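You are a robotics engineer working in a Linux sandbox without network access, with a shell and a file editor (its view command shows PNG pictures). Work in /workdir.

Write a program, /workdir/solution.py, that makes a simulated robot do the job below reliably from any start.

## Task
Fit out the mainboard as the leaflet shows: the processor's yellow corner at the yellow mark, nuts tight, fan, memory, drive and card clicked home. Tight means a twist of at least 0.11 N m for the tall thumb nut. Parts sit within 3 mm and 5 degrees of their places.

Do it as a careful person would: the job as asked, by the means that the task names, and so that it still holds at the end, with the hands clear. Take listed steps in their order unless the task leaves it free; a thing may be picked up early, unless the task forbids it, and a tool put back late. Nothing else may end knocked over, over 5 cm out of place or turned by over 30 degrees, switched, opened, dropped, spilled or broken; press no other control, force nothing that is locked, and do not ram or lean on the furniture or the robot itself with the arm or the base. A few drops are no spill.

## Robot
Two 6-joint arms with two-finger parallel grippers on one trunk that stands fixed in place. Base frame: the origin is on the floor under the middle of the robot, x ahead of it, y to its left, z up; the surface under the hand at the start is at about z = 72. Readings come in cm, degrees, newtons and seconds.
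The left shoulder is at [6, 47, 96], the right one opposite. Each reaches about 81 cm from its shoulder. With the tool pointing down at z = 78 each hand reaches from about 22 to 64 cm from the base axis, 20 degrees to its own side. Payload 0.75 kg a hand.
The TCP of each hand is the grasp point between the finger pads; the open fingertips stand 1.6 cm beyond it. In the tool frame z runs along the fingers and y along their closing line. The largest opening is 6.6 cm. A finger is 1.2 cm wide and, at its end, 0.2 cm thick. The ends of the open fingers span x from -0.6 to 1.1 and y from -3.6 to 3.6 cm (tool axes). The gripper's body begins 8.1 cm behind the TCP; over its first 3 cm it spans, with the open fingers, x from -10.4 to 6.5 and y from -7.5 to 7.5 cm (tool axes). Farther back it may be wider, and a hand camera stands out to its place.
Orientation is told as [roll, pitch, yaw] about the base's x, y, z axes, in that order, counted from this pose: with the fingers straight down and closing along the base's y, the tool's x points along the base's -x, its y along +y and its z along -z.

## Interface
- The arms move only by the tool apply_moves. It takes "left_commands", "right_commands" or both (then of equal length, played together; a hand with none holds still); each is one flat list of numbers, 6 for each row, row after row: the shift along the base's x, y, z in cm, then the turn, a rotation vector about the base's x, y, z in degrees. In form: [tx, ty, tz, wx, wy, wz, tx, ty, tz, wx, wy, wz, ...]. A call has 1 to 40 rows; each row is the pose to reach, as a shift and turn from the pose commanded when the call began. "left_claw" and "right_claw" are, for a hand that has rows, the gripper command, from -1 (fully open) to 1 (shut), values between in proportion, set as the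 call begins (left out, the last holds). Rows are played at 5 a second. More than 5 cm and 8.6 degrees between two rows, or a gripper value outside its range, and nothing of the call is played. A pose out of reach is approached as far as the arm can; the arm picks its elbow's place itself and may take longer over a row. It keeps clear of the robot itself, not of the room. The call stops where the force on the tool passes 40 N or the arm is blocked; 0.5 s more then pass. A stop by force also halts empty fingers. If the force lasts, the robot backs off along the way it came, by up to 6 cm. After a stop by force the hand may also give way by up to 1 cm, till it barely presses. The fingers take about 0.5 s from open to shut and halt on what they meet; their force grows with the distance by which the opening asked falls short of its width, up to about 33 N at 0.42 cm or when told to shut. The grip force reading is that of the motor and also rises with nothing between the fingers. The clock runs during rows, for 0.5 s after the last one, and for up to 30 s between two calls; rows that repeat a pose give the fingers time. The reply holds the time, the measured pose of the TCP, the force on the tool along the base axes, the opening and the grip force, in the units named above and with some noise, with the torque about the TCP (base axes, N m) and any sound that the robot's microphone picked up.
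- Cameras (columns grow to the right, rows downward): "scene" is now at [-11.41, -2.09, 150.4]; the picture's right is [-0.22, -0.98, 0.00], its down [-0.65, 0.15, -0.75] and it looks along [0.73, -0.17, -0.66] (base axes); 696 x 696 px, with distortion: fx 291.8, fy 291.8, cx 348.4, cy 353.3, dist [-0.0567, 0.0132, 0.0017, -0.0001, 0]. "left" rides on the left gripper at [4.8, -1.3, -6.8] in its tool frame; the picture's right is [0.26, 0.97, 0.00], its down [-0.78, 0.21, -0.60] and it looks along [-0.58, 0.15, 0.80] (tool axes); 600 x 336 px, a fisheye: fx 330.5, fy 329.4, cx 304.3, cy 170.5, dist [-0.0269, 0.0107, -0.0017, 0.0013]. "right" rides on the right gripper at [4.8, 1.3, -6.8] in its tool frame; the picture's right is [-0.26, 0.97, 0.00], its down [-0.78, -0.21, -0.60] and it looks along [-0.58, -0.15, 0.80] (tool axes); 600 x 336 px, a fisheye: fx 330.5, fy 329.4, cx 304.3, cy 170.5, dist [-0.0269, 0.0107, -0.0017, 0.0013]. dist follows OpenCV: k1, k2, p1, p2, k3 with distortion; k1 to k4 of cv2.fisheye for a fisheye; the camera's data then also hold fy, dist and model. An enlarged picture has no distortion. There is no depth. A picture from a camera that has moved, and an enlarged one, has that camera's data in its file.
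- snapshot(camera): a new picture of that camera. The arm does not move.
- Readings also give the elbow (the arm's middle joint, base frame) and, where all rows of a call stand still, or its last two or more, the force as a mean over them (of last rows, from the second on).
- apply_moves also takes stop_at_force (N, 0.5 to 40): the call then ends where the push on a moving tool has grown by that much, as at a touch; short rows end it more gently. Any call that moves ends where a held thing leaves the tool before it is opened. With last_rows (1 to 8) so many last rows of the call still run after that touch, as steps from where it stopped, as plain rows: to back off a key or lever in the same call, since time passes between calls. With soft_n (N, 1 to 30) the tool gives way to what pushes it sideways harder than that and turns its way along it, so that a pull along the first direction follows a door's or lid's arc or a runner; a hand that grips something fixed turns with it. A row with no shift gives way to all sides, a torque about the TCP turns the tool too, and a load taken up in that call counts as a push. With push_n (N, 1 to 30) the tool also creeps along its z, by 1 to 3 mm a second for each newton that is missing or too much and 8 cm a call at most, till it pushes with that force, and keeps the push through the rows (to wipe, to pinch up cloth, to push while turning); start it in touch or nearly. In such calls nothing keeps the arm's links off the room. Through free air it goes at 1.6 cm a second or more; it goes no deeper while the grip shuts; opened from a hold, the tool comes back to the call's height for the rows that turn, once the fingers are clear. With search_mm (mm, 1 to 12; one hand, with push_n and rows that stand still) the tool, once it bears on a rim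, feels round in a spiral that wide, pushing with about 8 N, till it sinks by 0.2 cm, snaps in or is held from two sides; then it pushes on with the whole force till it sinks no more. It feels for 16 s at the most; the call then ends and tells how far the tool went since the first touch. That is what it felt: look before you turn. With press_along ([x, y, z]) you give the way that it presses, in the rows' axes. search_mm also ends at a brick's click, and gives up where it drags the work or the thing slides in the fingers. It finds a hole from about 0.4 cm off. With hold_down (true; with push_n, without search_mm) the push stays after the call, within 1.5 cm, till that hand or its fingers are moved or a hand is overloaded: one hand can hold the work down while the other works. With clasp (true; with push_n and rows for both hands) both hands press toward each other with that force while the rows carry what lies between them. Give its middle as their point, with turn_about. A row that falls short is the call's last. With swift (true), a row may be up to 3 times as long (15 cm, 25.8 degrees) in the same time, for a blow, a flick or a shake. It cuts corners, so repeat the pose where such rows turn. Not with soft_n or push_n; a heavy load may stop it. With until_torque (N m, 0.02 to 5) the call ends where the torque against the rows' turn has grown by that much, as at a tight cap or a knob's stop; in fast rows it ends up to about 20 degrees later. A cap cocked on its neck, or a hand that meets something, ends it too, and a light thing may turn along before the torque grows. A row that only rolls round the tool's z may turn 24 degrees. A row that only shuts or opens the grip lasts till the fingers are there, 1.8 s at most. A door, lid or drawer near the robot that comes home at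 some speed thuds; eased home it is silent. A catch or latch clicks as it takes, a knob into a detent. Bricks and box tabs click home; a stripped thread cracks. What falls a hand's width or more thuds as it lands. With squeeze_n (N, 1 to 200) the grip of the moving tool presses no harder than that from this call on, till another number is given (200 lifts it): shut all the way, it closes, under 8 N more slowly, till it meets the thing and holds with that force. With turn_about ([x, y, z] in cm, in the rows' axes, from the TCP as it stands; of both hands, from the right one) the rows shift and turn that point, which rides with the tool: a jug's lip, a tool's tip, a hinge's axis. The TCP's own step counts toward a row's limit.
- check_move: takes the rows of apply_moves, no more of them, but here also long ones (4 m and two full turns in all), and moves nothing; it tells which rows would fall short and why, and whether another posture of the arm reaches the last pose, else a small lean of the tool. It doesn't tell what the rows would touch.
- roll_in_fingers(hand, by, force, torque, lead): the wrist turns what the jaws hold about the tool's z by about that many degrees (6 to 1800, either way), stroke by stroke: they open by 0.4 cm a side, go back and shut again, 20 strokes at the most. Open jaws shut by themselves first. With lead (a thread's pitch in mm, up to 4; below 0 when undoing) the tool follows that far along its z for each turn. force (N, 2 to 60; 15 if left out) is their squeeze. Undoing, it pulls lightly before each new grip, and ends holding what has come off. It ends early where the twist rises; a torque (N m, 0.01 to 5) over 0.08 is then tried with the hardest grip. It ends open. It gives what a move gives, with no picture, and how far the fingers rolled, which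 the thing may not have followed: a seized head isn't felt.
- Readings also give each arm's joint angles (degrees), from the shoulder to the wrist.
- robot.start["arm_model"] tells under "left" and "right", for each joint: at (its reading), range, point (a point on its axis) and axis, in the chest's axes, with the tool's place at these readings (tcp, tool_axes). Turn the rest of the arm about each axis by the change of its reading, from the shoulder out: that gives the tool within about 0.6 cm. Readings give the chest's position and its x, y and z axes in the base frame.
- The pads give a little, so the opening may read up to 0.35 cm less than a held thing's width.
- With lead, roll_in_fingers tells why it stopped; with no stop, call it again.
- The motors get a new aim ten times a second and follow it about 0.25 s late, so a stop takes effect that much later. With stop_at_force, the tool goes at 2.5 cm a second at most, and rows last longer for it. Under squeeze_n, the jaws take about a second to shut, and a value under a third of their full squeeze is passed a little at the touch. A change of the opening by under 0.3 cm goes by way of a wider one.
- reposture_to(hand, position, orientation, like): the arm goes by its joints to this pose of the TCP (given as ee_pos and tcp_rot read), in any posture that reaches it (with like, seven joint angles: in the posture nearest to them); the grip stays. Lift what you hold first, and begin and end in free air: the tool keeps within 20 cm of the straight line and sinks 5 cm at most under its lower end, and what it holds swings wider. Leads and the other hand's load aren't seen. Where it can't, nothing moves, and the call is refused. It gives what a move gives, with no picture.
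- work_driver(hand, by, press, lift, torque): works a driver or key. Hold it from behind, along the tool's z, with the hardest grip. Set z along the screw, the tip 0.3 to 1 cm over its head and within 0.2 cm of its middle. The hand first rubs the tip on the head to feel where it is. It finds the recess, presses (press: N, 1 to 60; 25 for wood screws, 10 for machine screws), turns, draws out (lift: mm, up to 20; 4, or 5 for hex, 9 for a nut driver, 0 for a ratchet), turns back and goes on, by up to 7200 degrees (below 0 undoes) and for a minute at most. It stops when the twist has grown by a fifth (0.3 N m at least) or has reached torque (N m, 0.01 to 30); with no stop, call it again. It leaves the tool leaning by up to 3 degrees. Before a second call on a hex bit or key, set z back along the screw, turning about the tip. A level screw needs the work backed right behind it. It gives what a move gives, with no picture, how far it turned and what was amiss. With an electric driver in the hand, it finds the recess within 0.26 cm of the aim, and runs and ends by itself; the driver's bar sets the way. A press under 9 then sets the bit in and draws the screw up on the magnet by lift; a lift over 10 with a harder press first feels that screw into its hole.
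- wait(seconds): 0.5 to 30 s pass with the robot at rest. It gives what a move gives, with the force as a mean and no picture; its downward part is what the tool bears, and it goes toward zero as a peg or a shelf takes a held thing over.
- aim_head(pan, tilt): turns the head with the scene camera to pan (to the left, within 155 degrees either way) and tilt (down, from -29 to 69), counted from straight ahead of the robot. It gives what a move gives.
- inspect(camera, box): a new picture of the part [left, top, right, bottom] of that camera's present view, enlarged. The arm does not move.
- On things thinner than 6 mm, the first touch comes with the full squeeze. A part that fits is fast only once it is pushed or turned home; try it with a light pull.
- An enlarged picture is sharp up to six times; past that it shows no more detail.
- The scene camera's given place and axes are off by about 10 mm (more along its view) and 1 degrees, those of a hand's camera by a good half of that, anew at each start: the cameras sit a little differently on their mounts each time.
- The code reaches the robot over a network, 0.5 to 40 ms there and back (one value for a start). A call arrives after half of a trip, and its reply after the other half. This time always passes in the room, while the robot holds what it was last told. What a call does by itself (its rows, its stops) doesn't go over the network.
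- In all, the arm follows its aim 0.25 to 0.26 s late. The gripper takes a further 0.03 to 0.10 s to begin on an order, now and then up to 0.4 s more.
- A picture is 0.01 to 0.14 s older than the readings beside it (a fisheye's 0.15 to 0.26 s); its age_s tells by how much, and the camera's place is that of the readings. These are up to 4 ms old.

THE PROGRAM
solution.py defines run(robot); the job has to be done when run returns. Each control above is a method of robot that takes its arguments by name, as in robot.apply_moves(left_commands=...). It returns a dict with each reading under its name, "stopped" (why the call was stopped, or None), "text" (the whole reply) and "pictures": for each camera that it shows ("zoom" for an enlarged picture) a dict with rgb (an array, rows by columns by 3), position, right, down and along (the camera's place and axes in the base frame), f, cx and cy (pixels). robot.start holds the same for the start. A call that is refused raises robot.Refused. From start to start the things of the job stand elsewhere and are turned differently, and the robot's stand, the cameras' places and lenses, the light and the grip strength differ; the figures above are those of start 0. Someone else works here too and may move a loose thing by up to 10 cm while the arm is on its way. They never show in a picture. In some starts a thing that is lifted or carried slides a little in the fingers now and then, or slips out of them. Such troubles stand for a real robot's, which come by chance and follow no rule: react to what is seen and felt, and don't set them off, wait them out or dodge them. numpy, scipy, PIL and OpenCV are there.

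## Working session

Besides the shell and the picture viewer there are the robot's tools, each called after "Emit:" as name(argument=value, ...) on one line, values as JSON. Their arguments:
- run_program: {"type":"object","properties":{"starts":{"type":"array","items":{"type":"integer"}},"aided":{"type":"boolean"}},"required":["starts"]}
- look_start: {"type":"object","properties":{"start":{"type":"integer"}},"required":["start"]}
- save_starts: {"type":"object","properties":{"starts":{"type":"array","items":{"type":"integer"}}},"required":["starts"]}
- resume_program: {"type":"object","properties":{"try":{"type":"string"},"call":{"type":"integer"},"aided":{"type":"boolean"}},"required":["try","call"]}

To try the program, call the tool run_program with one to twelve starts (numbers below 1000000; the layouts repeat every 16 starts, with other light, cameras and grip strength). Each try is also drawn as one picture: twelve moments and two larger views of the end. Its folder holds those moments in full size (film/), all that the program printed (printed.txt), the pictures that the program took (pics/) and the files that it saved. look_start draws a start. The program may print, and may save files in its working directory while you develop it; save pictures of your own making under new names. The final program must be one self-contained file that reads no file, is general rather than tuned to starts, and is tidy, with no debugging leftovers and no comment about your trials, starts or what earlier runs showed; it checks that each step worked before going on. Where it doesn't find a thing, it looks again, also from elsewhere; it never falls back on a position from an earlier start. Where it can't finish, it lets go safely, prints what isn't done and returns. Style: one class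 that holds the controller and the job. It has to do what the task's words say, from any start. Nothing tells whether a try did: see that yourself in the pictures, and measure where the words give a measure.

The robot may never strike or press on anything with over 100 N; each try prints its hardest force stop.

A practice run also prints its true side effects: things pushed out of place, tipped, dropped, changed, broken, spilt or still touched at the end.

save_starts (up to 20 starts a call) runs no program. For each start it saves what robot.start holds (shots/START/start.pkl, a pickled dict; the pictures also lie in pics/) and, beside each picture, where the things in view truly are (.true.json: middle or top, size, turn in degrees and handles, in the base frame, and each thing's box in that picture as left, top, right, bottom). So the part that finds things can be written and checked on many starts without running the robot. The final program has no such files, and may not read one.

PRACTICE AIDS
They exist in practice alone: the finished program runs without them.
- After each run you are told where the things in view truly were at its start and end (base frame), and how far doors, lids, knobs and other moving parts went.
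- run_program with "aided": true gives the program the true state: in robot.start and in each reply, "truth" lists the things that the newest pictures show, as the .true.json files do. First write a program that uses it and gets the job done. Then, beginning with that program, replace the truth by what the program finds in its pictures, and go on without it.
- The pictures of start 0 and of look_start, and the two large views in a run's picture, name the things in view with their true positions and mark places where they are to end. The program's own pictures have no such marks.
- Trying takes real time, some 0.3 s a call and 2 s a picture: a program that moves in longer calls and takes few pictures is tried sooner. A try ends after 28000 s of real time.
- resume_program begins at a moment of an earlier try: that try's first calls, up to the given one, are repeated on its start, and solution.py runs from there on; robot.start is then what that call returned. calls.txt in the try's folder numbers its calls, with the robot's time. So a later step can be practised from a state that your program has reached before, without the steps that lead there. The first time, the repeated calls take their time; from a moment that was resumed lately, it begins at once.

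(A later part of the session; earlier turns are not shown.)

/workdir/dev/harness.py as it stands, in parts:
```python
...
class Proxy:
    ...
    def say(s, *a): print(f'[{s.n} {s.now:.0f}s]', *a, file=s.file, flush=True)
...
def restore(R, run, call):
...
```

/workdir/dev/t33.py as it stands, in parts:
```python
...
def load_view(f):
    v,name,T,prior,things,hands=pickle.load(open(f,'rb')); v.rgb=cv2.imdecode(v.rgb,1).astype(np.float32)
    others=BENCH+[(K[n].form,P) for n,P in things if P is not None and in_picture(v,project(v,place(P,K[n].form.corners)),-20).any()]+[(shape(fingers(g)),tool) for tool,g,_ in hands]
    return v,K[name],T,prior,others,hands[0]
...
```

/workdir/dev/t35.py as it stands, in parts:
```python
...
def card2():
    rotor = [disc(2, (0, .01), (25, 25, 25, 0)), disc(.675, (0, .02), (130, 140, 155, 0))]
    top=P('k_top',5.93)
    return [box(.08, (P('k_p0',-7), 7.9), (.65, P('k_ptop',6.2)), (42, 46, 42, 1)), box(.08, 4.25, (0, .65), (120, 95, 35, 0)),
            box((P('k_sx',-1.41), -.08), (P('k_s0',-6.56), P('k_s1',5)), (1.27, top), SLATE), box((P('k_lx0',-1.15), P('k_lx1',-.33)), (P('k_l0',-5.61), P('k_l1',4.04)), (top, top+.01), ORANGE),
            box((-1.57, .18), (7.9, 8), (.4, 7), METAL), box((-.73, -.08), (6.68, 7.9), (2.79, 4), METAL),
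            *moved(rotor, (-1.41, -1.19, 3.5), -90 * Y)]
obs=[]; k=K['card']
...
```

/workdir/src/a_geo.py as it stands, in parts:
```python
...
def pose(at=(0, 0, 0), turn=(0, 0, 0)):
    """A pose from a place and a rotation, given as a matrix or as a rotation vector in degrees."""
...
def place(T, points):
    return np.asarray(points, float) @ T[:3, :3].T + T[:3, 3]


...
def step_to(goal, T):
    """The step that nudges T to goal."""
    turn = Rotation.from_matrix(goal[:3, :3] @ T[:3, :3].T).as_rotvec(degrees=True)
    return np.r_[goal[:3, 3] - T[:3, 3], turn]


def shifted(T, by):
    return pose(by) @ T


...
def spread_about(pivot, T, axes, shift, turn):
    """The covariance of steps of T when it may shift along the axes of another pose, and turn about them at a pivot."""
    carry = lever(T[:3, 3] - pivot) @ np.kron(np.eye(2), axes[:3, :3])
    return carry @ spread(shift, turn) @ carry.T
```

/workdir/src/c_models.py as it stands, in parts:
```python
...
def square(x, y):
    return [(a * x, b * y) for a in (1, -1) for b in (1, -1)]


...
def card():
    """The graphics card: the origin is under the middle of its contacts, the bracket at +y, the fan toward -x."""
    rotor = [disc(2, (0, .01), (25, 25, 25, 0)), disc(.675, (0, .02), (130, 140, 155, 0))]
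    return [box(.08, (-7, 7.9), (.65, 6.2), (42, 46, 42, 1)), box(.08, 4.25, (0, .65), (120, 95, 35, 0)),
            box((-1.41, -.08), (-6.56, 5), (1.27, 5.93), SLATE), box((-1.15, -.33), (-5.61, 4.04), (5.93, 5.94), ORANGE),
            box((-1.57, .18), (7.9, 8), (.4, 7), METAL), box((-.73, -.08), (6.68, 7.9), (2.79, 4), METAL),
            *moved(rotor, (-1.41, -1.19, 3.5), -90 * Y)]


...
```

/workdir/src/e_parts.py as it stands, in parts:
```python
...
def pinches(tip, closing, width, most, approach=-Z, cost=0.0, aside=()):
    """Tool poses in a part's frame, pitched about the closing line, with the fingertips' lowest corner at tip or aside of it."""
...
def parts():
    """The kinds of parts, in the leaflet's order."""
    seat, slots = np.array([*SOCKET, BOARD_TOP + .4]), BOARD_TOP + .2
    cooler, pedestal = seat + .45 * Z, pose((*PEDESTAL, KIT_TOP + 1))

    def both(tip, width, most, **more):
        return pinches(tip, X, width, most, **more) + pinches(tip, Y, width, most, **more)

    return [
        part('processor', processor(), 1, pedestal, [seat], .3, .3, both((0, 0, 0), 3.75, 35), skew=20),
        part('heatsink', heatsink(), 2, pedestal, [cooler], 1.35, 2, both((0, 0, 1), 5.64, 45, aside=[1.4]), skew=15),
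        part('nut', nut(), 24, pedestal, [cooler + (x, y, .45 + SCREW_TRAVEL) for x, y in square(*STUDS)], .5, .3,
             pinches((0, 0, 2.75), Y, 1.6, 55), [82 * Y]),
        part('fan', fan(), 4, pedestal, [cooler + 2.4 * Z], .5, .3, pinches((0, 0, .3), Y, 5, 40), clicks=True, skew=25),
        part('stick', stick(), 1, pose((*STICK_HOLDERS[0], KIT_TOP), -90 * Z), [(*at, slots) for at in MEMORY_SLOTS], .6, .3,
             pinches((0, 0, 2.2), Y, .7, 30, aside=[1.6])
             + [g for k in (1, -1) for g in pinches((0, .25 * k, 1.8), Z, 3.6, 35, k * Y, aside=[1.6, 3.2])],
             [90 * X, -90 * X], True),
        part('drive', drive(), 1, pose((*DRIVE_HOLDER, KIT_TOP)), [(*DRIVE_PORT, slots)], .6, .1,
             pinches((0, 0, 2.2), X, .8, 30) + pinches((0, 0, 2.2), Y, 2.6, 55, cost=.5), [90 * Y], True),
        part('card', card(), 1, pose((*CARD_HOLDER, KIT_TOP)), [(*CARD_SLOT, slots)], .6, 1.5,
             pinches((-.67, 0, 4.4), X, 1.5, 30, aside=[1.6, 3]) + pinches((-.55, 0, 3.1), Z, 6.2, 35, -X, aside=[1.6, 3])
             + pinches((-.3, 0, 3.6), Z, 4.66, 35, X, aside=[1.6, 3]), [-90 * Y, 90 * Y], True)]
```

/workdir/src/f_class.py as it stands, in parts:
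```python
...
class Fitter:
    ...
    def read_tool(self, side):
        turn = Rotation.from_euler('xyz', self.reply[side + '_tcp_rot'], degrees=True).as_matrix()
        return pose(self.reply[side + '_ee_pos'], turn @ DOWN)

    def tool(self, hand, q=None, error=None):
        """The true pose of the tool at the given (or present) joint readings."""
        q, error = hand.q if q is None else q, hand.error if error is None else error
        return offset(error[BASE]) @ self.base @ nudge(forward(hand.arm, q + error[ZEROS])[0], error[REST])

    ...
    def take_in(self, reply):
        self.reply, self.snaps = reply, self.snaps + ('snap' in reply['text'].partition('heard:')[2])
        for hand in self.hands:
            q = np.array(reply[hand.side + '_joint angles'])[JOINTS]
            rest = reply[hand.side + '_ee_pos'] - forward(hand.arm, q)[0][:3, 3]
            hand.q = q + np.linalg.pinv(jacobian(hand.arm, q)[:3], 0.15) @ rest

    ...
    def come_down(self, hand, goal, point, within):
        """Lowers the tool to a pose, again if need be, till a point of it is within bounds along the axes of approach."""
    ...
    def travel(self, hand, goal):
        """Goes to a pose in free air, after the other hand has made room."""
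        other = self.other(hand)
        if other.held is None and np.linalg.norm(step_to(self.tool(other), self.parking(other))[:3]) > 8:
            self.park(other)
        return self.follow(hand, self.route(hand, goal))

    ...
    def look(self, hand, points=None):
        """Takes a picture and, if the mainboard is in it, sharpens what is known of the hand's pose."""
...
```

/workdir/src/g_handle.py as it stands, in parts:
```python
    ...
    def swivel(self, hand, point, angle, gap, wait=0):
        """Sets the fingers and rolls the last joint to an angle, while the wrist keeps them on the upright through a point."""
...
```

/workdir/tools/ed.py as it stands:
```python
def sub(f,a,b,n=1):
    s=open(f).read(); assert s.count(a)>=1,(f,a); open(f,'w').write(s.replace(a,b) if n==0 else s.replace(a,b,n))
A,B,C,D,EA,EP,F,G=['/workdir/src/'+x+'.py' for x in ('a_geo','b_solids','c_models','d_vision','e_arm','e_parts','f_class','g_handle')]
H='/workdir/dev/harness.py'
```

View /workdir/view/m.png

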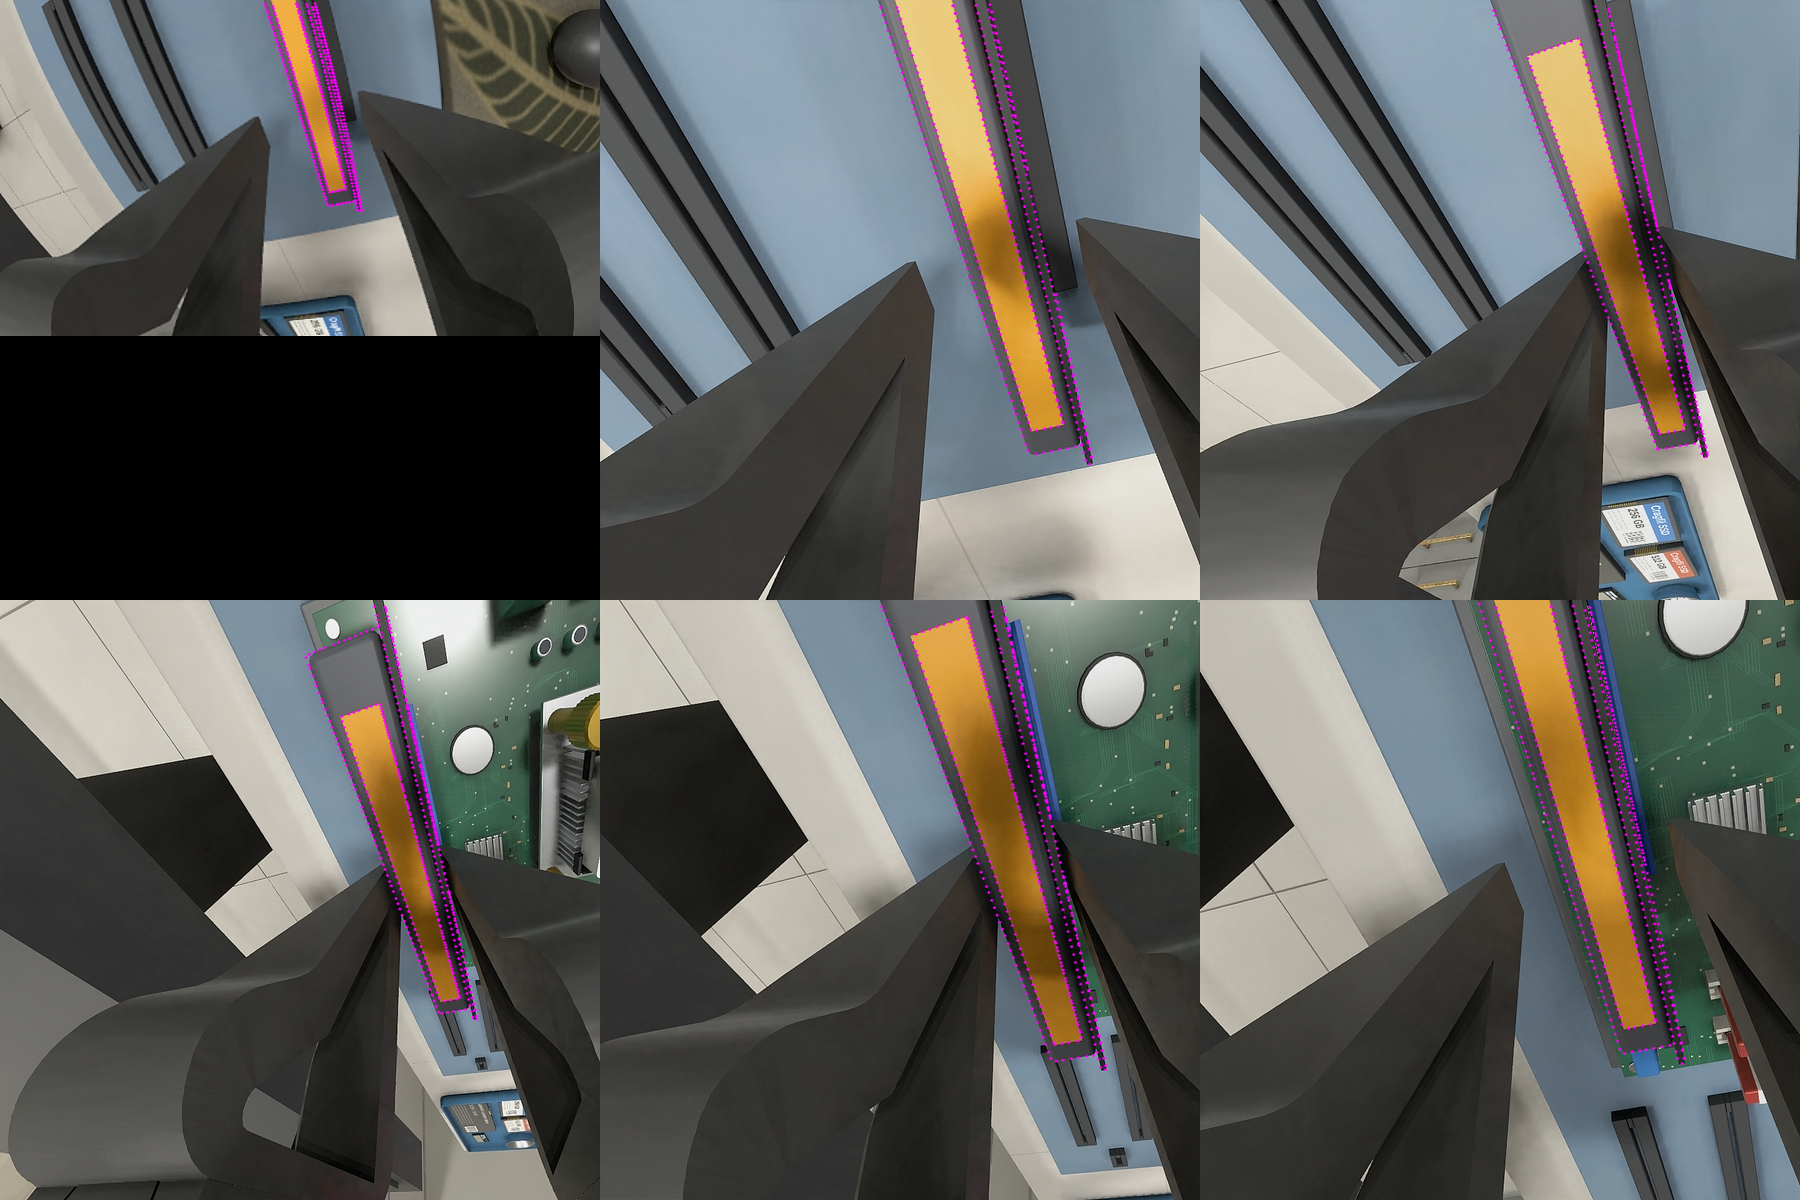

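```bash
cd /workdir; python - <<'E'
exec(open('/workdir/tools/ed.py').read())
sub(C,"box(.08, (-7, 7.9), (.65, 6.2)","box(.08, (-7.08, 7.9), (.65, 6.15)")
sub(C,"box((-1.41, -.08), (-6.56, 5), (1.27, 5.93), SLATE), box((-1.15, -.33), (-5.61, 4.04), (5.93, 5.94), ORANGE)","box((-1.46, -.08), (-6.6, 5.1), (1.27, 5.92), SLATE), box((-1.215, -.4), (-5.74, 4.12), (5.92, 5.93), ORANGE)")
sub(C,"(-1.41, -1.19, 3.5)","(-1.46, -1.19, 3.5)")
sub(EP,"pinches((-.67, 0, 4.4), X, 1.5,","pinches((-.7, 0, 4.4), X, 1.55,")
E
python dev/t33.py 031 415 417 423 425 427 433 406 229; python - <<'E'
exec(open('/workdir/dev/t33.py').read().split("if __name__")[0])
for n,i in ((433,0),(377,0),(394,1),(413,0),(358,0)):
    v,k,T,prior,others,_=load_view(f'/workdir/runs/031_start3/view_0{n}.pkl'); P=min(k.places,key=lambda P:np.linalg.norm(P-T)); P=min(P@k.turns,key=lambda P:np.linalg.norm(P-T))
    for s in ((.15,1.5),(.1,.7)):
        f=fit(v,k.form,P,spread_about(place(P,k.form.centre),P,np.eye(4),*s),others); print(n,step_to(f.pose,P),f.support, np.sqrt(np.diag(f.cov)))
E
```

```text
415 card False median [-0.13  0.36  0.31 -0.94  2.18  0.12] sd [0.15 0.04 0.06 0.23 1.38 0.02] sup [0.91 0.91 0.91 0.91 0.92 0.93] 0.59
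417 card False median [-0.22  0.17  0.04 -1.13  2.85  0.11] sd [0.02 0.01 0.01 0.03 0.17 0.  ] sup [0.96 0.96 0.96 0.96 0.96 0.96] 0.75
423 card True median [-0.01  0.19  0.06 -0.41  0.75  0.12] sd [0.   0.   0.   0.01 0.   0.  ] sup [0.86 0.86 0.86 0.86 0.86 0.86] 0.79
425 card True median [-0.03  0.42  0.3   1.44  1.59 -0.37] sd [0.   0.   0.   0.01 0.   0.  ] sup [0.91 0.91 0.91 0.91 0.91 0.91] 0.93
427 card True median [-0.01  0.02  0.07  1.04  0.86 -0.11] sd [0.07 0.01 0.02 0.09 0.66 0.02] sup [0.92 0.92 0.92 0.92 0.92 0.92] 1.08
433 card False median [-0.2   0.62  0.49  0.75  3.38 -0.3 ] sd [0.16 0.04 0.06 0.21 1.48 0.04] sup [0.89 0.89 0.92 0.86 0.89 0.91] 0.91
406 drive True median [ 0.02 -0.04  0.15  0.22 -0.79 -1.07] sd [0.   0.03 0.05 1.35 0.03 0.02] sup [0.55 0.52 0.55 0.54 0.52 0.53] 0.55
229 nut True median [ 0.   -0.   -0.01 -0.01  0.   -0.82] sd [0.03 0.03 0.12 0.46 0.31 0.33] sup [0.4  0.4  0.4  0.38 0.37 0.4 ] 0.44
433 [ 0.05  0.04  0.03 -0.41 -0.08 -0.07] 0.8871816842185709 [0.   0.02 0.02 0.36 0.04 0.04]
433 [ 0.05  0.04  0.03 -0.36 -0.08 -0.08] 0.8874401075782665 [0.   0.02 0.02 0.32 0.04 0.04]
377 [0.01 0.3  0.06 4.41 0.09 0.18] 0.7846140341969301 [0.01 0.03 0.01 0.54 0.17 0.04]
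377 [0.01 0.04 0.05 0.17 0.06 0.21] 0.7622365403897593 [0.01 0.01 0.01 0.09 0.15 0.03]
394 [-0.    0.13  0.03  1.9  -0.04  0.09] 0.7749955169843625 [0.01 0.01 0.01 0.13 0.16 0.04]
394 [-0.    0.06  0.03  0.8  -0.05  0.07] 0.7656876359762217 [0.01 0.03 0.01 0.5  0.16 0.04]
413 [-0.01  0.05 -0.18  0.2   0.26 -1.12] 0.6523527734980212 [0.   0.01 0.03 0.19 0.1  0.1 ]
413 [-0.01  0.05 -0.18  0.19  0.26 -1.11] 0.6555665156500454 [0.   0.01 0.02 0.18 0.1  0.1 ]
358 [ 0.04  0.06  0.01  0.42  0.31 -0.08] 0.8418961454120967 [0.01 0.   0.01 0.15 0.23 0.07]
358 [ 0.04  0.06  0.01  0.41  0.29 -0.08] 0.8360413099415454 [0.   0.   0.01 0.15 0.22 0.07]
```

```bash
cd /workdir; cat > solution.py <<'E'
exec(open('/workdir/dev/harness.py').read())
def run(robot):
    R=Proxy(robot); R.watch=True; f=self=restore(R,'031',126); thing=f.move.thing
    def tq(): return round(np.dot(self.reply[hand.side + '_wrist_torque'], self.read_tool(hand.side)[:3, 2]), 3)
    try:
        hand, stance = self.stance(thing)
        hand.gap, grip, turned = NUT_GAP, thing.pose[:3, 3] + NUT_GRIP * Z, 0
        self.travel(hand, shifted(stance, 2.5 * Z))
        self.look(hand, grip + [(x, y, -3) for x, y in square(5, 5)])
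        self.come_down(hand, stance, TIP, .2)
        for n,span in enumerate([168]*7+[35]*2+[168]*2+[35]*5+[12]*4+[168]+[35]*2):
            self.swivel(hand, grip, -span * hand.arm.sense, NUT_GAP, 2 * (span < 168)); back=tq()
            aim = grip - min(turned / 2600, 1) * SCREW_TRAVEL * Z
            if np.linalg.norm(place(self.tool(hand), TIP) - aim) > 0.3:
                self.come_down(hand, shifted(self.tool(hand), aim - place(self.tool(hand), TIP)), TIP, (.25, .25, .25))
            self.swivel(hand, grip, span * hand.arm.sense, 0, 2 * (span < 168)); t=[tq()]; q=[hand.row[5]-hand.q[5]]
            if n>=5:
                for i in range(3): self.take_in(R.wait(seconds=.5)); t.append(tq()); q.append(hand.row[5]-hand.q[5])
            turned += 2 * span
            self.say('stroke', span, turned, back, np.array(t), np.array(q), place(self.tool(hand), TIP) - aim, self.reply[hand.side + '_finger_gap'], self.nut_truth(thing) if n>4 else '')
        self.say(self.reply['text'])
    except Exception: R.say(traceback.format_exc()); print(traceback.format_exc())
    pickle.dump(R.log,open('log.pkl','wb'))
E
```

```text
(no output)
```

Emit:
resume_program(try="031_start3", call=126, aided=true)

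```text
start 3: the program ran to its end; ended at 490 s after 162 calls; force stops 0; side effects: none; picture: runs/032_start3/film.png
truly, at the start (base frame, cm): processor middle [37.0, 16.0, 74.4], turned -90.0 degrees; finned heatsink middle [45.8, 36.6, 74.5], turned -30.0 degrees; tall thumb nut middle [32.5, 12.5, 75.1], turned 167.0 degrees; tall thumb nut middle [25.2, 19.0, 73.9], turned 167.0 degrees; tall thumb nut middle [31.6, 25.9, 75.1], turned 144.0 degrees; tall thumb nut middle [33.0, 37.1, 73.9], turned -74.0 degrees; white heatsink fan middle [45.5, 16.0, 73.9], turned -90.0 degrees; red memory stick middle [29.9, -26.5, 75.0], turned 180.0 degrees; red memory stick middle [34.9, -26.5, 75.0], turned 180.0 degrees; plug-in drive middle [32.5, -38.0, 75.0], turned -90.0 degrees; graphics card middle [43.8, -27.0, 76.7], turned -90.0 degrees; test mainboard middle [40.3, -3.0, 75.6], turned -90.0 degrees; blue kit board middle [38.5, -3.0, 73.2], turned -90.0 degrees; mainboard leaflet middle [64.3, 7.6, 85.7], turned -89.0 degrees
truly, at the end (base frame, cm): finned heatsink middle [42.2, 0.5, 77.5], turned 96.0 degrees; tall thumb nut middle [44.8, 4.6, 78.4], turned 28.0 degrees; tall thumb nut middle [25.2, 19.0, 73.9], turned 167.0 degrees; tall thumb nut middle [31.6, 25.9, 75.1], turned 144.0 degrees; tall thumb nut middle [33.0, 37.1, 73.9], turned -74.0 degrees; white heatsink fan middle [45.5, 16.0, 73.9], turned -90.0 degrees; red memory stick middle [29.9, -26.5, 75.0], turned 180.0 degrees; red memory stick middle [34.9, -26.5, 75.0], turned 180.0 degrees; plug-in drive middle [32.5, -38.0, 75.0], turned -90.0 degrees; graphics card middle [43.8, -27.0, 76.7], turned -90.0 degrees; test mainboard middle [39.8, -1.3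, 75.6], turned -84.0 degrees; blue kit board middle [38.5, -3.0, 73.2], turned -90.0 degrees; mainboard leaflet middle [64.3, 7.6, 85.7], turned -89.0 degrees; laptop battery middle [28.0, -64.0, 72.8], turned -89.0 degrees; solid state drive middle [37.0, -60.0, 72.7], turned -92.0 degrees; blue parts tray middle [32.5, -71.0, 72.9], turned -90.0 degrees
```

```bash
cd /workdir; head -3 runs/031_start3/calls.txt; d=runs/032_start3; cat $d/log.txt | cut -c1-200 | head -130
```

```text
1 1.2 s reposture_to
2 1.9 s reposture_to
3 5.6 s apply_moves
[126 251s] stance left 5 0.35397344616446663
[127 254s]     follow 0 5 miss [-0.11  0.13 -0.6 ] dq [-0.05  0.5   0.16  0.16 -0.07  0.12] [ 1.  1. -1. -1.  1. -1.] lag [-1.31 -0.14  0.08  0.25  1.27  0.33  3.43]
[128 254s] learn 0.62 2467 [-0.03  0.05 -0.32  0.25  0.45  0.44]
[129 257s]     follow 1 3 miss [-0.08  0.13 -0.24] dq [-0.05  0.03  0.4   0.07 -0.15 -0.04] [ 0.8  1.   1.  -1.  -1.   1. ] lag [-1.3  -0.34  0.04  0.34  1.26  0.24  3.61]
[130 259s]     follow 1 2 miss [-0.04  0.    0.06] dq [ 0.01 -0.07  0.01  0.06  0.12  0.03] [ 0.8 -1.  -1.  -0.7  1.   0.7] lag [-1.28 -0.35  0.04  0.29  1.24  0.25  3.56]
[131 260s]     follow 1 1 miss [ 0.02 -0.06  0.2 ] dq [ 0.04  0.1  -0.59 -0.04  0.57  0.06] [-0.3  1.   0.9 -0.6 -1.  -0.6] lag [-1.32 -0.36  0.04  0.12  1.23  0.25  3.5 ]
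[132 262s]     follow 1 1 miss [ 0.08 -0.11  0.02] dq [-0.   -0.02  0.03  0.06 -0.38  0.03] [-0.1 -1.   1.   0.4  1.  -0.3] lag [-1.3  -0.36  0.04  0.22  1.23  0.24  3.58]
[133 264s]     follow 1 1 miss [ 0.01 -0.08 -0.05] dq [ 0.02  0.16 -0.2   0.06 -0.02  0.06] [-0.2  1.   0.8 -0.6 -1.  -0.6] lag [-1.33 -0.36  0.04  0.23  1.21  0.24  3.59]
[135 268s] stroke 168 336 0.015 [0.03] [-0.51] [-0.1  -0.01  0.1 ] 1.52 
[137 275s] stroke 168 672 0.015 [-0.03] [-0.51] [-0.11  0.04  0.16] 1.5 
[139 282s] stroke 168 1008 0.015 [-0.05] [-0.91] [-0.06 -0.01  0.33] 1.5 
[141 287s]     follow 1 1 miss [ 0.05 -0.11  0.26] dq [ 0.03 -0.07 -0.36  0.01  0.22 -0.1 ] [ 0.1  0.8  1.   0.  -1.   0. ] lag [-1.34 -0.26  0.04  0.18  1.21  0.28  3.55]
[142 288s]     follow 1 1 miss [ 0.08 -0.    0.31] dq [-0.02 -0.05 -0.5  -0.1   0.57  0.3 ] [-0.3  0.7  1.  -0.1 -1.   1. ] lag [-1.35 -0.15  0.04  0.06  1.21  0.31  3.49]
[143 290s]     follow 1 1 miss [0.   0.05 0.1 ] dq [-0.   -0.1  -0.01 -0.1   0.18 -0.  ] [ 0.2  0.5  1.   1.  -1.  -1. ] lag [-1.35 -0.15  0.09  0.02  1.21  0.32  3.45]
[144 294s] stroke 168 1344 0.02 [-0.03] [-0.63] [-0.01 -0.02  0.15] 1.51 
[146 299s]     follow 1 1 miss [ 0.02 -0.09 -0.15] dq [ 0.05  0.34 -0.39 -0.01  0.03 -0.04] [-0.5  1.   1.   0.1 -1.  -0.6] lag [-1.46 -0.07  0.09  0.02  1.17  0.33  3.43]
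[147 302s] stroke 168 1680 0.031 [-0.02] [-0.13] [-0.   -0.06 -0.2 ] 1.5 
[153 312s] stroke 168 2016 0.034 [-0.02 -0.04 -0.02 -0.05] [-0.63 -0.23 -0.23 -0.23] [-0.06 -0.02 -0.18] 1.47 ([45.8, 2.4, 78.4], 39.0)
[159 322s] stroke 168 2352 0.041 [-0.02 -0.02  0.01 -0.03] [-0.53 -0.03 -0.03 -0.03] [ 0.03 -0.06  0.2 ] 1.47 ([45.8, 2.4, 78.4], 69.0)
[161 326s]     follow 1 1 miss [ 0.15 -0.17  0.57] dq [-0.03 -0.38 -0.33  0.1   0.14  0.07] [ 0.3  1.  -1.  -0.  -1.   0.3] lag [-1.35  0.02  0.09 -0.01  1.2   0.28  3.52]
[162 328s]     follow 1 1 miss [ 0.09 -0.01  0.19] dq [-0.02 -0.06 -0.26 -0.09  0.2  -0.23] [ 0.3  1.   1.  -1.  -1.  -0.7] lag [-1.34  0.07  0.13 -0.05  1.2   0.29  3.53]
[167 333s] stroke 35 2422 -0.008 [-0.07 -0.05 -0.03  0.02] [-0.63 -0.33 -0.23 -0.13] [-0.01  0.01  0.2 ] 1.49 ([45.8, 2.4, 78.4], 17.0)
[173 339s] stroke 35 2492 0.008 [-0.06 -0.07 -0.06 -0.07] [-0.63 -0.43 -0.43 -0.33] [-0.03  0.07  0.09] 1.52 ([45.8, 2.4, 78.4], 11.0)
[175 345s] apply_moves ['stopped in row 14 (left hand): the held thing left the tool; the commanded pose is now the measured one']
[176 346s] took over [ 0.   -0.04 -0.24  0.    0.43  0.3 ]
[180 349s] stroke 168 2828 -0.016 [ 0.02 -0.    0.01 -0.01] [-0.24 -0.24 -0.24 -0.24] [-0.76 -0.24  0.47] 0.01 ([46.6, 1.9, 78.4], 9.0)
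[182 354s]     follow 1 2 miss [ 0.06 -0.06  0.05] dq [-0.03  0.1  -0.28  0.07  0.06  0.02] [ 1.   1.  -1.  -0.6 -1.   1. ] lag [-1.36  0.14  0.13 -0.06  1.2   0.26  3.56]
[187 360s] stroke 168 3164 0.043 [-0.02 -0.01 -0.05 -0.01] [-0.53 -0.03 -0.03 -0.03] [-0.25  0.01 -0.01] 0.0 ([45.1, 4.3, 78.4], 15.0)
[189 365s]     follow 1 1 miss [0.42 0.02 0.47] dq [-0.25 -0.46  0.05 -0.21 -0.42 -0.31] [ 1.  -1.   1.  -0.6 -1.   1. ] lag [-1.24  0.11  0.13  0.03  1.12  0.26  3.34]
[190 367s]     follow 1 1 miss [0.42 0.04 0.43] dq [-0.3  -0.49  0.2  -0.13 -0.54 -0.41] [ 1.   1.  -0.5  1.   1.   1. ] lag [-1.16  0.1   0.17  0.17  1.16  0.26  3.12]
[191 368s]     follow 1 1 miss [0.45 0.03 0.41] dq [-0.3  -0.1  -0.56 -0.13  0.1  -0.21] [ 1.  1. -1.  1.  1.  1.] lag [-1.15  0.24  0.21  0.15  1.17  0.21  3.09]
[192 370s]     follow 1 1 miss [0.43 0.05 0.41] dq [-0.31 -0.38  0.   -0.13 -0.35 -0.11] [ 1.  1.  1.  1. -1.  1.] lag [-1.08  0.24  0.24  0.15  1.19  0.21  3.04]
[197 375s] stroke 35 3234 0.045 [-0.02  0.03  0.03 -0.01] [-0.79  0.11  0.11  0.11] [-0.54 -0.18  0.3 ] 0.0 ([45.1, 4.3, 78.4], 15.0)
[199 378s]     follow 1 1 miss [0.61 0.34 0.06] dq [-0.5  -0.1   0.12 -0.5  -0.46 -0.01] [ 1.  -1.   1.  -0.9 -1.   1. ] lag [-1.08  0.2   0.23  0.26  1.17  0.2   2.85]
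[200 380s]     follow 1 2 miss [ 0.43  0.58 -0.3 ] dq [-0.5  -0.08  0.76 -0.53 -0.56 -0.34] [ 1.  -1.  -1.   1.   1.  -0.6] lag [-1.1  -0.02  0.38  0.39  1.16  0.27  2.57]
[201 382s]     follow 1 2 miss [0.46 0.32 0.4 ] dq [-0.43 -0.25 -0.28 -0.31  0.42 -0.21] [ 1.  1. -1.  1. -1.  1.] lag [-1.04  0.05  0.46  0.3   1.19  0.25  2.61]
[202 384s]     follow 1 1 miss [0.48 0.3  0.37] dq [-0.4  -0.26 -0.18 -0.4   0.23  0.09] [ 1.  1.  1.  1. -1.  1.] lag [-0.99  0.09  0.55  0.25  1.21  0.26  2.57]
[203 385s]     follow 1 1 miss [0.47 0.28 0.37] dq [-0.38 -0.26 -0.19 -0.4   0.21 -0.21] [ 1.   1.   1.   1.  -1.  -0.9] lag [-0.94  0.12  0.63  0.2   1.22  0.27  2.54]
[208 390s] stroke 35 3304 0.086 [ 0.04 -0.03 -0.03  0.01] [-0.59  0.11  0.11  0.11] [-1.06 -0.34  0.11] 0.0 ([45.1, 4.4, 78.4], 15.0)
[210 393s]     follow 1 1 miss [ 0.42 -0.01  0.32] dq [-0.27 -0.35  0.16 -0.13 -0.71 -0.23] [ 1.  -1.   1.  -0.8 -1.   1. ] lag [-0.88  0.07  0.63  0.35  1.18  0.27  2.32]
[211 395s]     follow 1 1 miss [0.41 0.02 0.31] dq [-0.27 -0.14 -0.29 -0.14 -0.16 -0.23] [ 1.  1. -1.  1.  1.  1.] lag [-0.86  0.13  0.66  0.39  1.19  0.24  2.25]
[212 397s]     follow 1 1 miss [0.42 0.02 0.31] dq [-0.28 -0.17 -0.21 -0.14 -0.26 -0.23] [1. 1. 1. 1. 1. 1.] lag [-0.84  0.17  0.69  0.44  1.2   0.25  2.17]
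[213 398s]     follow 1 1 miss [0.41 0.03 0.31] dq [-0.28 -0.24 -0.08 -0.14 -0.35 -0.13] [1. 1. 1. 1. 1. 1.] lag [-0.81  0.18  0.72  0.51  1.21  0.26  2.11]
[218 403s] stroke 35 3374 0.066 [ 0.03  0.04 -0.    0.03] [-0.66 -0.26 -0.26 -0.26] [-1.05 -0.41  0.1 ] 0.03 ([45.1, 4.4, 78.4], 16.0)
[220 406s]     follow 1 1 miss [0.45 0.18 0.08] dq [-0.38 -0.17  0.22 -0.22 -0.6  -0.24] [ 1.   0.1  1.  -0.9 -1.   1. ] lag [-0.82  0.13  0.72  0.62  1.21  0.25  1.98]
[221 408s]     follow 1 1 miss [ 0.11  0.39 -0.3 ] dq [-0.33  0.32 -0.09  0.06  0.47 -0.34] [ 1. -1. -1.  1.  1.  1.] lag [-0.9   0.16  0.7   0.52  1.25  0.24  2.04]
[222 410s]     follow 1 1 miss [0.15 0.29 0.35] dq [-0.27 -0.29 -0.15 -0.02  0.74 -0.34] [ 1.   1.   1.  -0.9 -1.   1. ] lag [-0.82  0.2   0.71  0.35  1.27  0.25  2.15]
[223 411s]     follow 1 1 miss [0.15 0.26 0.36] dq [-0.19 -0.39  0.04 -0.22  0.53 -0.14] [ 1.   1.   1.   0.2 -1.   1. ] lag [-0.72  0.19  0.71  0.23  1.29  0.25  2.21]
[224 413s]     follow 1 1 miss [ 0.13 -0.06  0.2 ] dq [-0.08 -0.04 -0.29  0.08  0.08 -0.14] [ 1.   1.  -0.4  1.  -1.   1. ] lag [-0.71  0.2   0.68  0.22  1.3   0.25  2.25]
[229 418s] stroke 35 3444 0.096 [0.03 0.01 0.01 0.01] [-0.82 -0.12 -0.12 -0.12] [-1.09 -0.43 -0.15] 0.01 ([44.8, 4.6, 78.4], 16.0)
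[235 424s] stroke 35 3514 0.136 [ 0.    0.03  0.04 -0.  ] [-0.72 -0.22 -0.22 -0.22] [-0.37  0.24 -0.26] 0.03 ([44.8, 4.6, 78.4], 17.0)
[241 430s] stroke 12 3538 -0.02 [ 0.02 -0.   -0.02  0.02] [-0.52 -0.12 -0.12 -0.12] [-0.33 -0.27 -0.1 ] 0.02 ([44.8, 4.6, 78.4], 17.0)
[243 433s]     follow 1 2 miss [-0.47  0.13 -0.92] dq [ 0.11  0.88 -0.03  0.5   0.41 -0.07] [-1.   1.  -1.   0.9  1.  -1. ] lag [-0.93  0.2   0.68  0.11  1.26  0.25  2.18]
[244 434s]     follow 1 1 miss [-0.61 -0.2  -0.31] dq [0.4  0.27 0.01 0.55 0.4  0.47] [-1. -1.  1. -1. -1.  1.] lag [-0.98  0.21  0.48  0.02  1.29  0.25  2.37]
[245 436s]     follow 1 2 miss [-0.54 -0.05 -0.52] dq [ 0.26  0.19  0.57  0.52 -0.11  0.13] [-1. -1. -1. -1.  1. -1.] lag [-1.01  0.08  0.34  0.05  1.31  0.28  2.51]
[246 438s]     follow 1 1 miss [-0.38 -0.04 -0.4 ] dq [ 0.17  0.24  0.24  0.44  0.04 -0.03] [-1.   1.  -1.  -1.  -1.  -0.7] lag [-1.06  0.03  0.23  0.04  1.29  0.29  2.57]
[247 440s]     follow 1 2 miss [-0.45 -0.15 -0.47] dq [ 0.39  0.27  0.35  0.09 -0.21  0.13] [-1.  -1.  -1.  -1.   1.  -0.3] lag [-1.12 -0.05  0.21  0.09  1.31  0.3   2.6 ]
[248 442s]     follow 1 1 miss [-0.2  -0.07 -0.41] dq [ 0.17  0.36  0.1   0.04 -0.21 -0.03] [-1.   1.   0.2 -1.  -1.  -0.7] lag [-1.2  -0.05  0.2   0.14  1.28  0.3   2.6 ]
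[249 444s]     follow 1 2 miss [-0.28 -0.17 -0.26] dq [ 0.22  0.46 -0.45  0.3   0.39 -0.07] [-1.  -1.  -1.  -0.1  1.  -0.3] lag [-1.31  0.07  0.2   0.05  1.32  0.29  2.58]
[250 446s]     follow 1 1 miss [-0.28 -0.06 -0.05] dq [ 0.24 -0.03  0.13  0.03  0.22  0.17] [-1.   0.5  1.  -1.  -1.   1. ] lag [-1.31  0.03  0.19 -0.    1.32  0.28  2.59]
[255 450s] stroke 12 3562 -0.043 [ 0.01  0.   -0.02  0.02] [-0.25 -0.05 -0.05 -0.05] [-0.21  0.01 -0.07] 0.0 ([44.8, 4.6, 78.4], 17.0)
[261 456s] stroke 12 3586 0.051 [-0.02 -0.02 -0.01 -0.02] [-0.35 -0.05 -0.05 -0.05] [-0.13 -0.13  0.03] 0.01 ([44.8, 4.6, 78.4], 18.0)
[267 461s] stroke 12 3610 0.022 [ 0.05  0.   -0.03 -0.04] [-0.35 -0.05 -0.05 -0.05] [-0.1  -0.06  0.16] 0.0 ([44.8, 4.6, 78.4], 18.0)
[269 466s]     follow 1 4 miss [-0.55 -0.31 -0.32] dq [ 0.62  0.31 -0.02 -0.04  0.12  0.5 ] [ 1.  1. -1. -1.  1.  1.] lag [-1.43  0.03  0.2  -0.04  1.29  0.28  2.44]
[270 468s]     follow 1 2 miss [-0.16 -0.15 -0.08] dq [ 0.16  0.32 -0.51  0.17  0.38  0.18] [-1.   1.   1.   0.1 -1.  -1. ] lag [-1.54  0.15  0.2  -0.15  1.27  0.31  2.24]
[275 475s] stroke 168 3946 0.248 [ 0.   -0.08 -0.04 -0.06] [-0.3 -0.3 -0.3 -0.3] [-0.28  0.22 -0.24] 0.0 ([44.8, 4.6, 78.4], 18.0)
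[281 482s] stroke 35 4016 0.019 [-0.03  0.03  0.02 -0.01] [-0.7 -0.  -0.  -0. ] [-0.05 -0.25  0.21] 0.01 ([44.8, 4.6, 78.4], 28.0)
[283 485s]     follow 1 1 miss [-0.   -0.21  0.05] dq [ 0.14 -0.22  0.37 -0.09 -0.73 -0.06] [ 0.3  1.  -1.  -0.1 -1.   0.6] lag [-1.48  0.07  0.2   0.02  1.28  0.33  2.3 ]
[288 490s] stroke 35 4086 0.028 [ 0.03 -0.03 -0.01 -0.01] [-0.5 -0.1 -0.1 -0.1] [-0.15 -0.03  0.25] 0.01 ([44.8, 4.6, 78.4], 28.0)
[288 490s] time_s: 489.8
left_ee_pos: [45.11, 1.02, 81.16]
left_tcp_rot: [12.6, -0.8, -90.9]
left_force: [0.0, 0.6, 0.7]
left_mean force: [-1.3, 2.64, -0.74]
left_wrist_torque: [0.01, 0.01, 0.01]
left_finger_gap: 0.01
left_grip_force: 18.0
left_joint angles: [52.7, 56.2, 0.0, 47.4, -10.1, 68.2, -35.1]
left_elbow: [23.19, 24.64, 107.55]
right_ee_pos: [24.2, -47.83, 99.73]
right_tcp_rot: [-0.1, 3.4, 0.7]
right_force: [-0.3, -0.9, 0.2]
right_mean force: [-0.08, 0.37, -0.07]
right_wrist_torque: [-0.02, -0.01, 0.0]
right_finger_gap: 4.95
right_grip_force: 0.1
right_joint angles: [-2.4, -30.6, 0.0, 130.6, -0.3, 83.4, -3.1]
right_elbow: [-4.06, -46.56, 124.82]
chest position: [-0.01, 0.0, 96.01]
chest axes: [[1.0, 0.0, 0.0], [0.0, 1.0, 0.0], [0.0, 0.0, 1.0]]
head pan, tilt: [3.5, 51.8]
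```

```bash
cd /workdir; for d in runs/01[6-9]_* runs/02[0-6]_*; do echo "== $d $(wc -l < $d/calls.txt) $(grep -c roll_in $d/calls.txt)"; done
```

```text
== runs/016_start3 65 0
== runs/017_start3 89 0
== runs/018_start3 108 4
== runs/019_start3 109 0
== runs/020_start3 131 0
== runs/021_start3 28 0
== runs/022_start3 155 0
== runs/023_start3 198 0
== runs/024_start3 206 1
== runs/025_start3 174 0
== runs/026_start3 225 0
```

```bash
cd /workdir; ls; wc -l src/*; ls runs | tail -40
```

```text
dev
pics
runs
shots
solution.py
src
start0
tools
view
   73 src/a_geo.py
  129 src/b_solids.py
  143 src/c_models.py
  288 src/d_vision.py
   60 src/e_arm.py
   58 src/e_parts.py
  399 src/f_class.py
  417 src/g_handle.py
 1567 total
007_start4
008_start12
009_start7
010_start7
011_start7
012_start12
013_start12
014_start3
015_start3
016_start3
017_start3
018_start3
019_start3
020_start3
021_start3
022_start3
023_start3
024_start3
025_start3
026_start3
027_start16
027_start17
027_start18
027_start19
027_start20
027_start21
027_start22
027_start23
028_start24
028_start25
028_start26
028_start27
028_start28
028_start29
028_start30
028_start31
029_start3
030_start3
031_start3
032_start3
```

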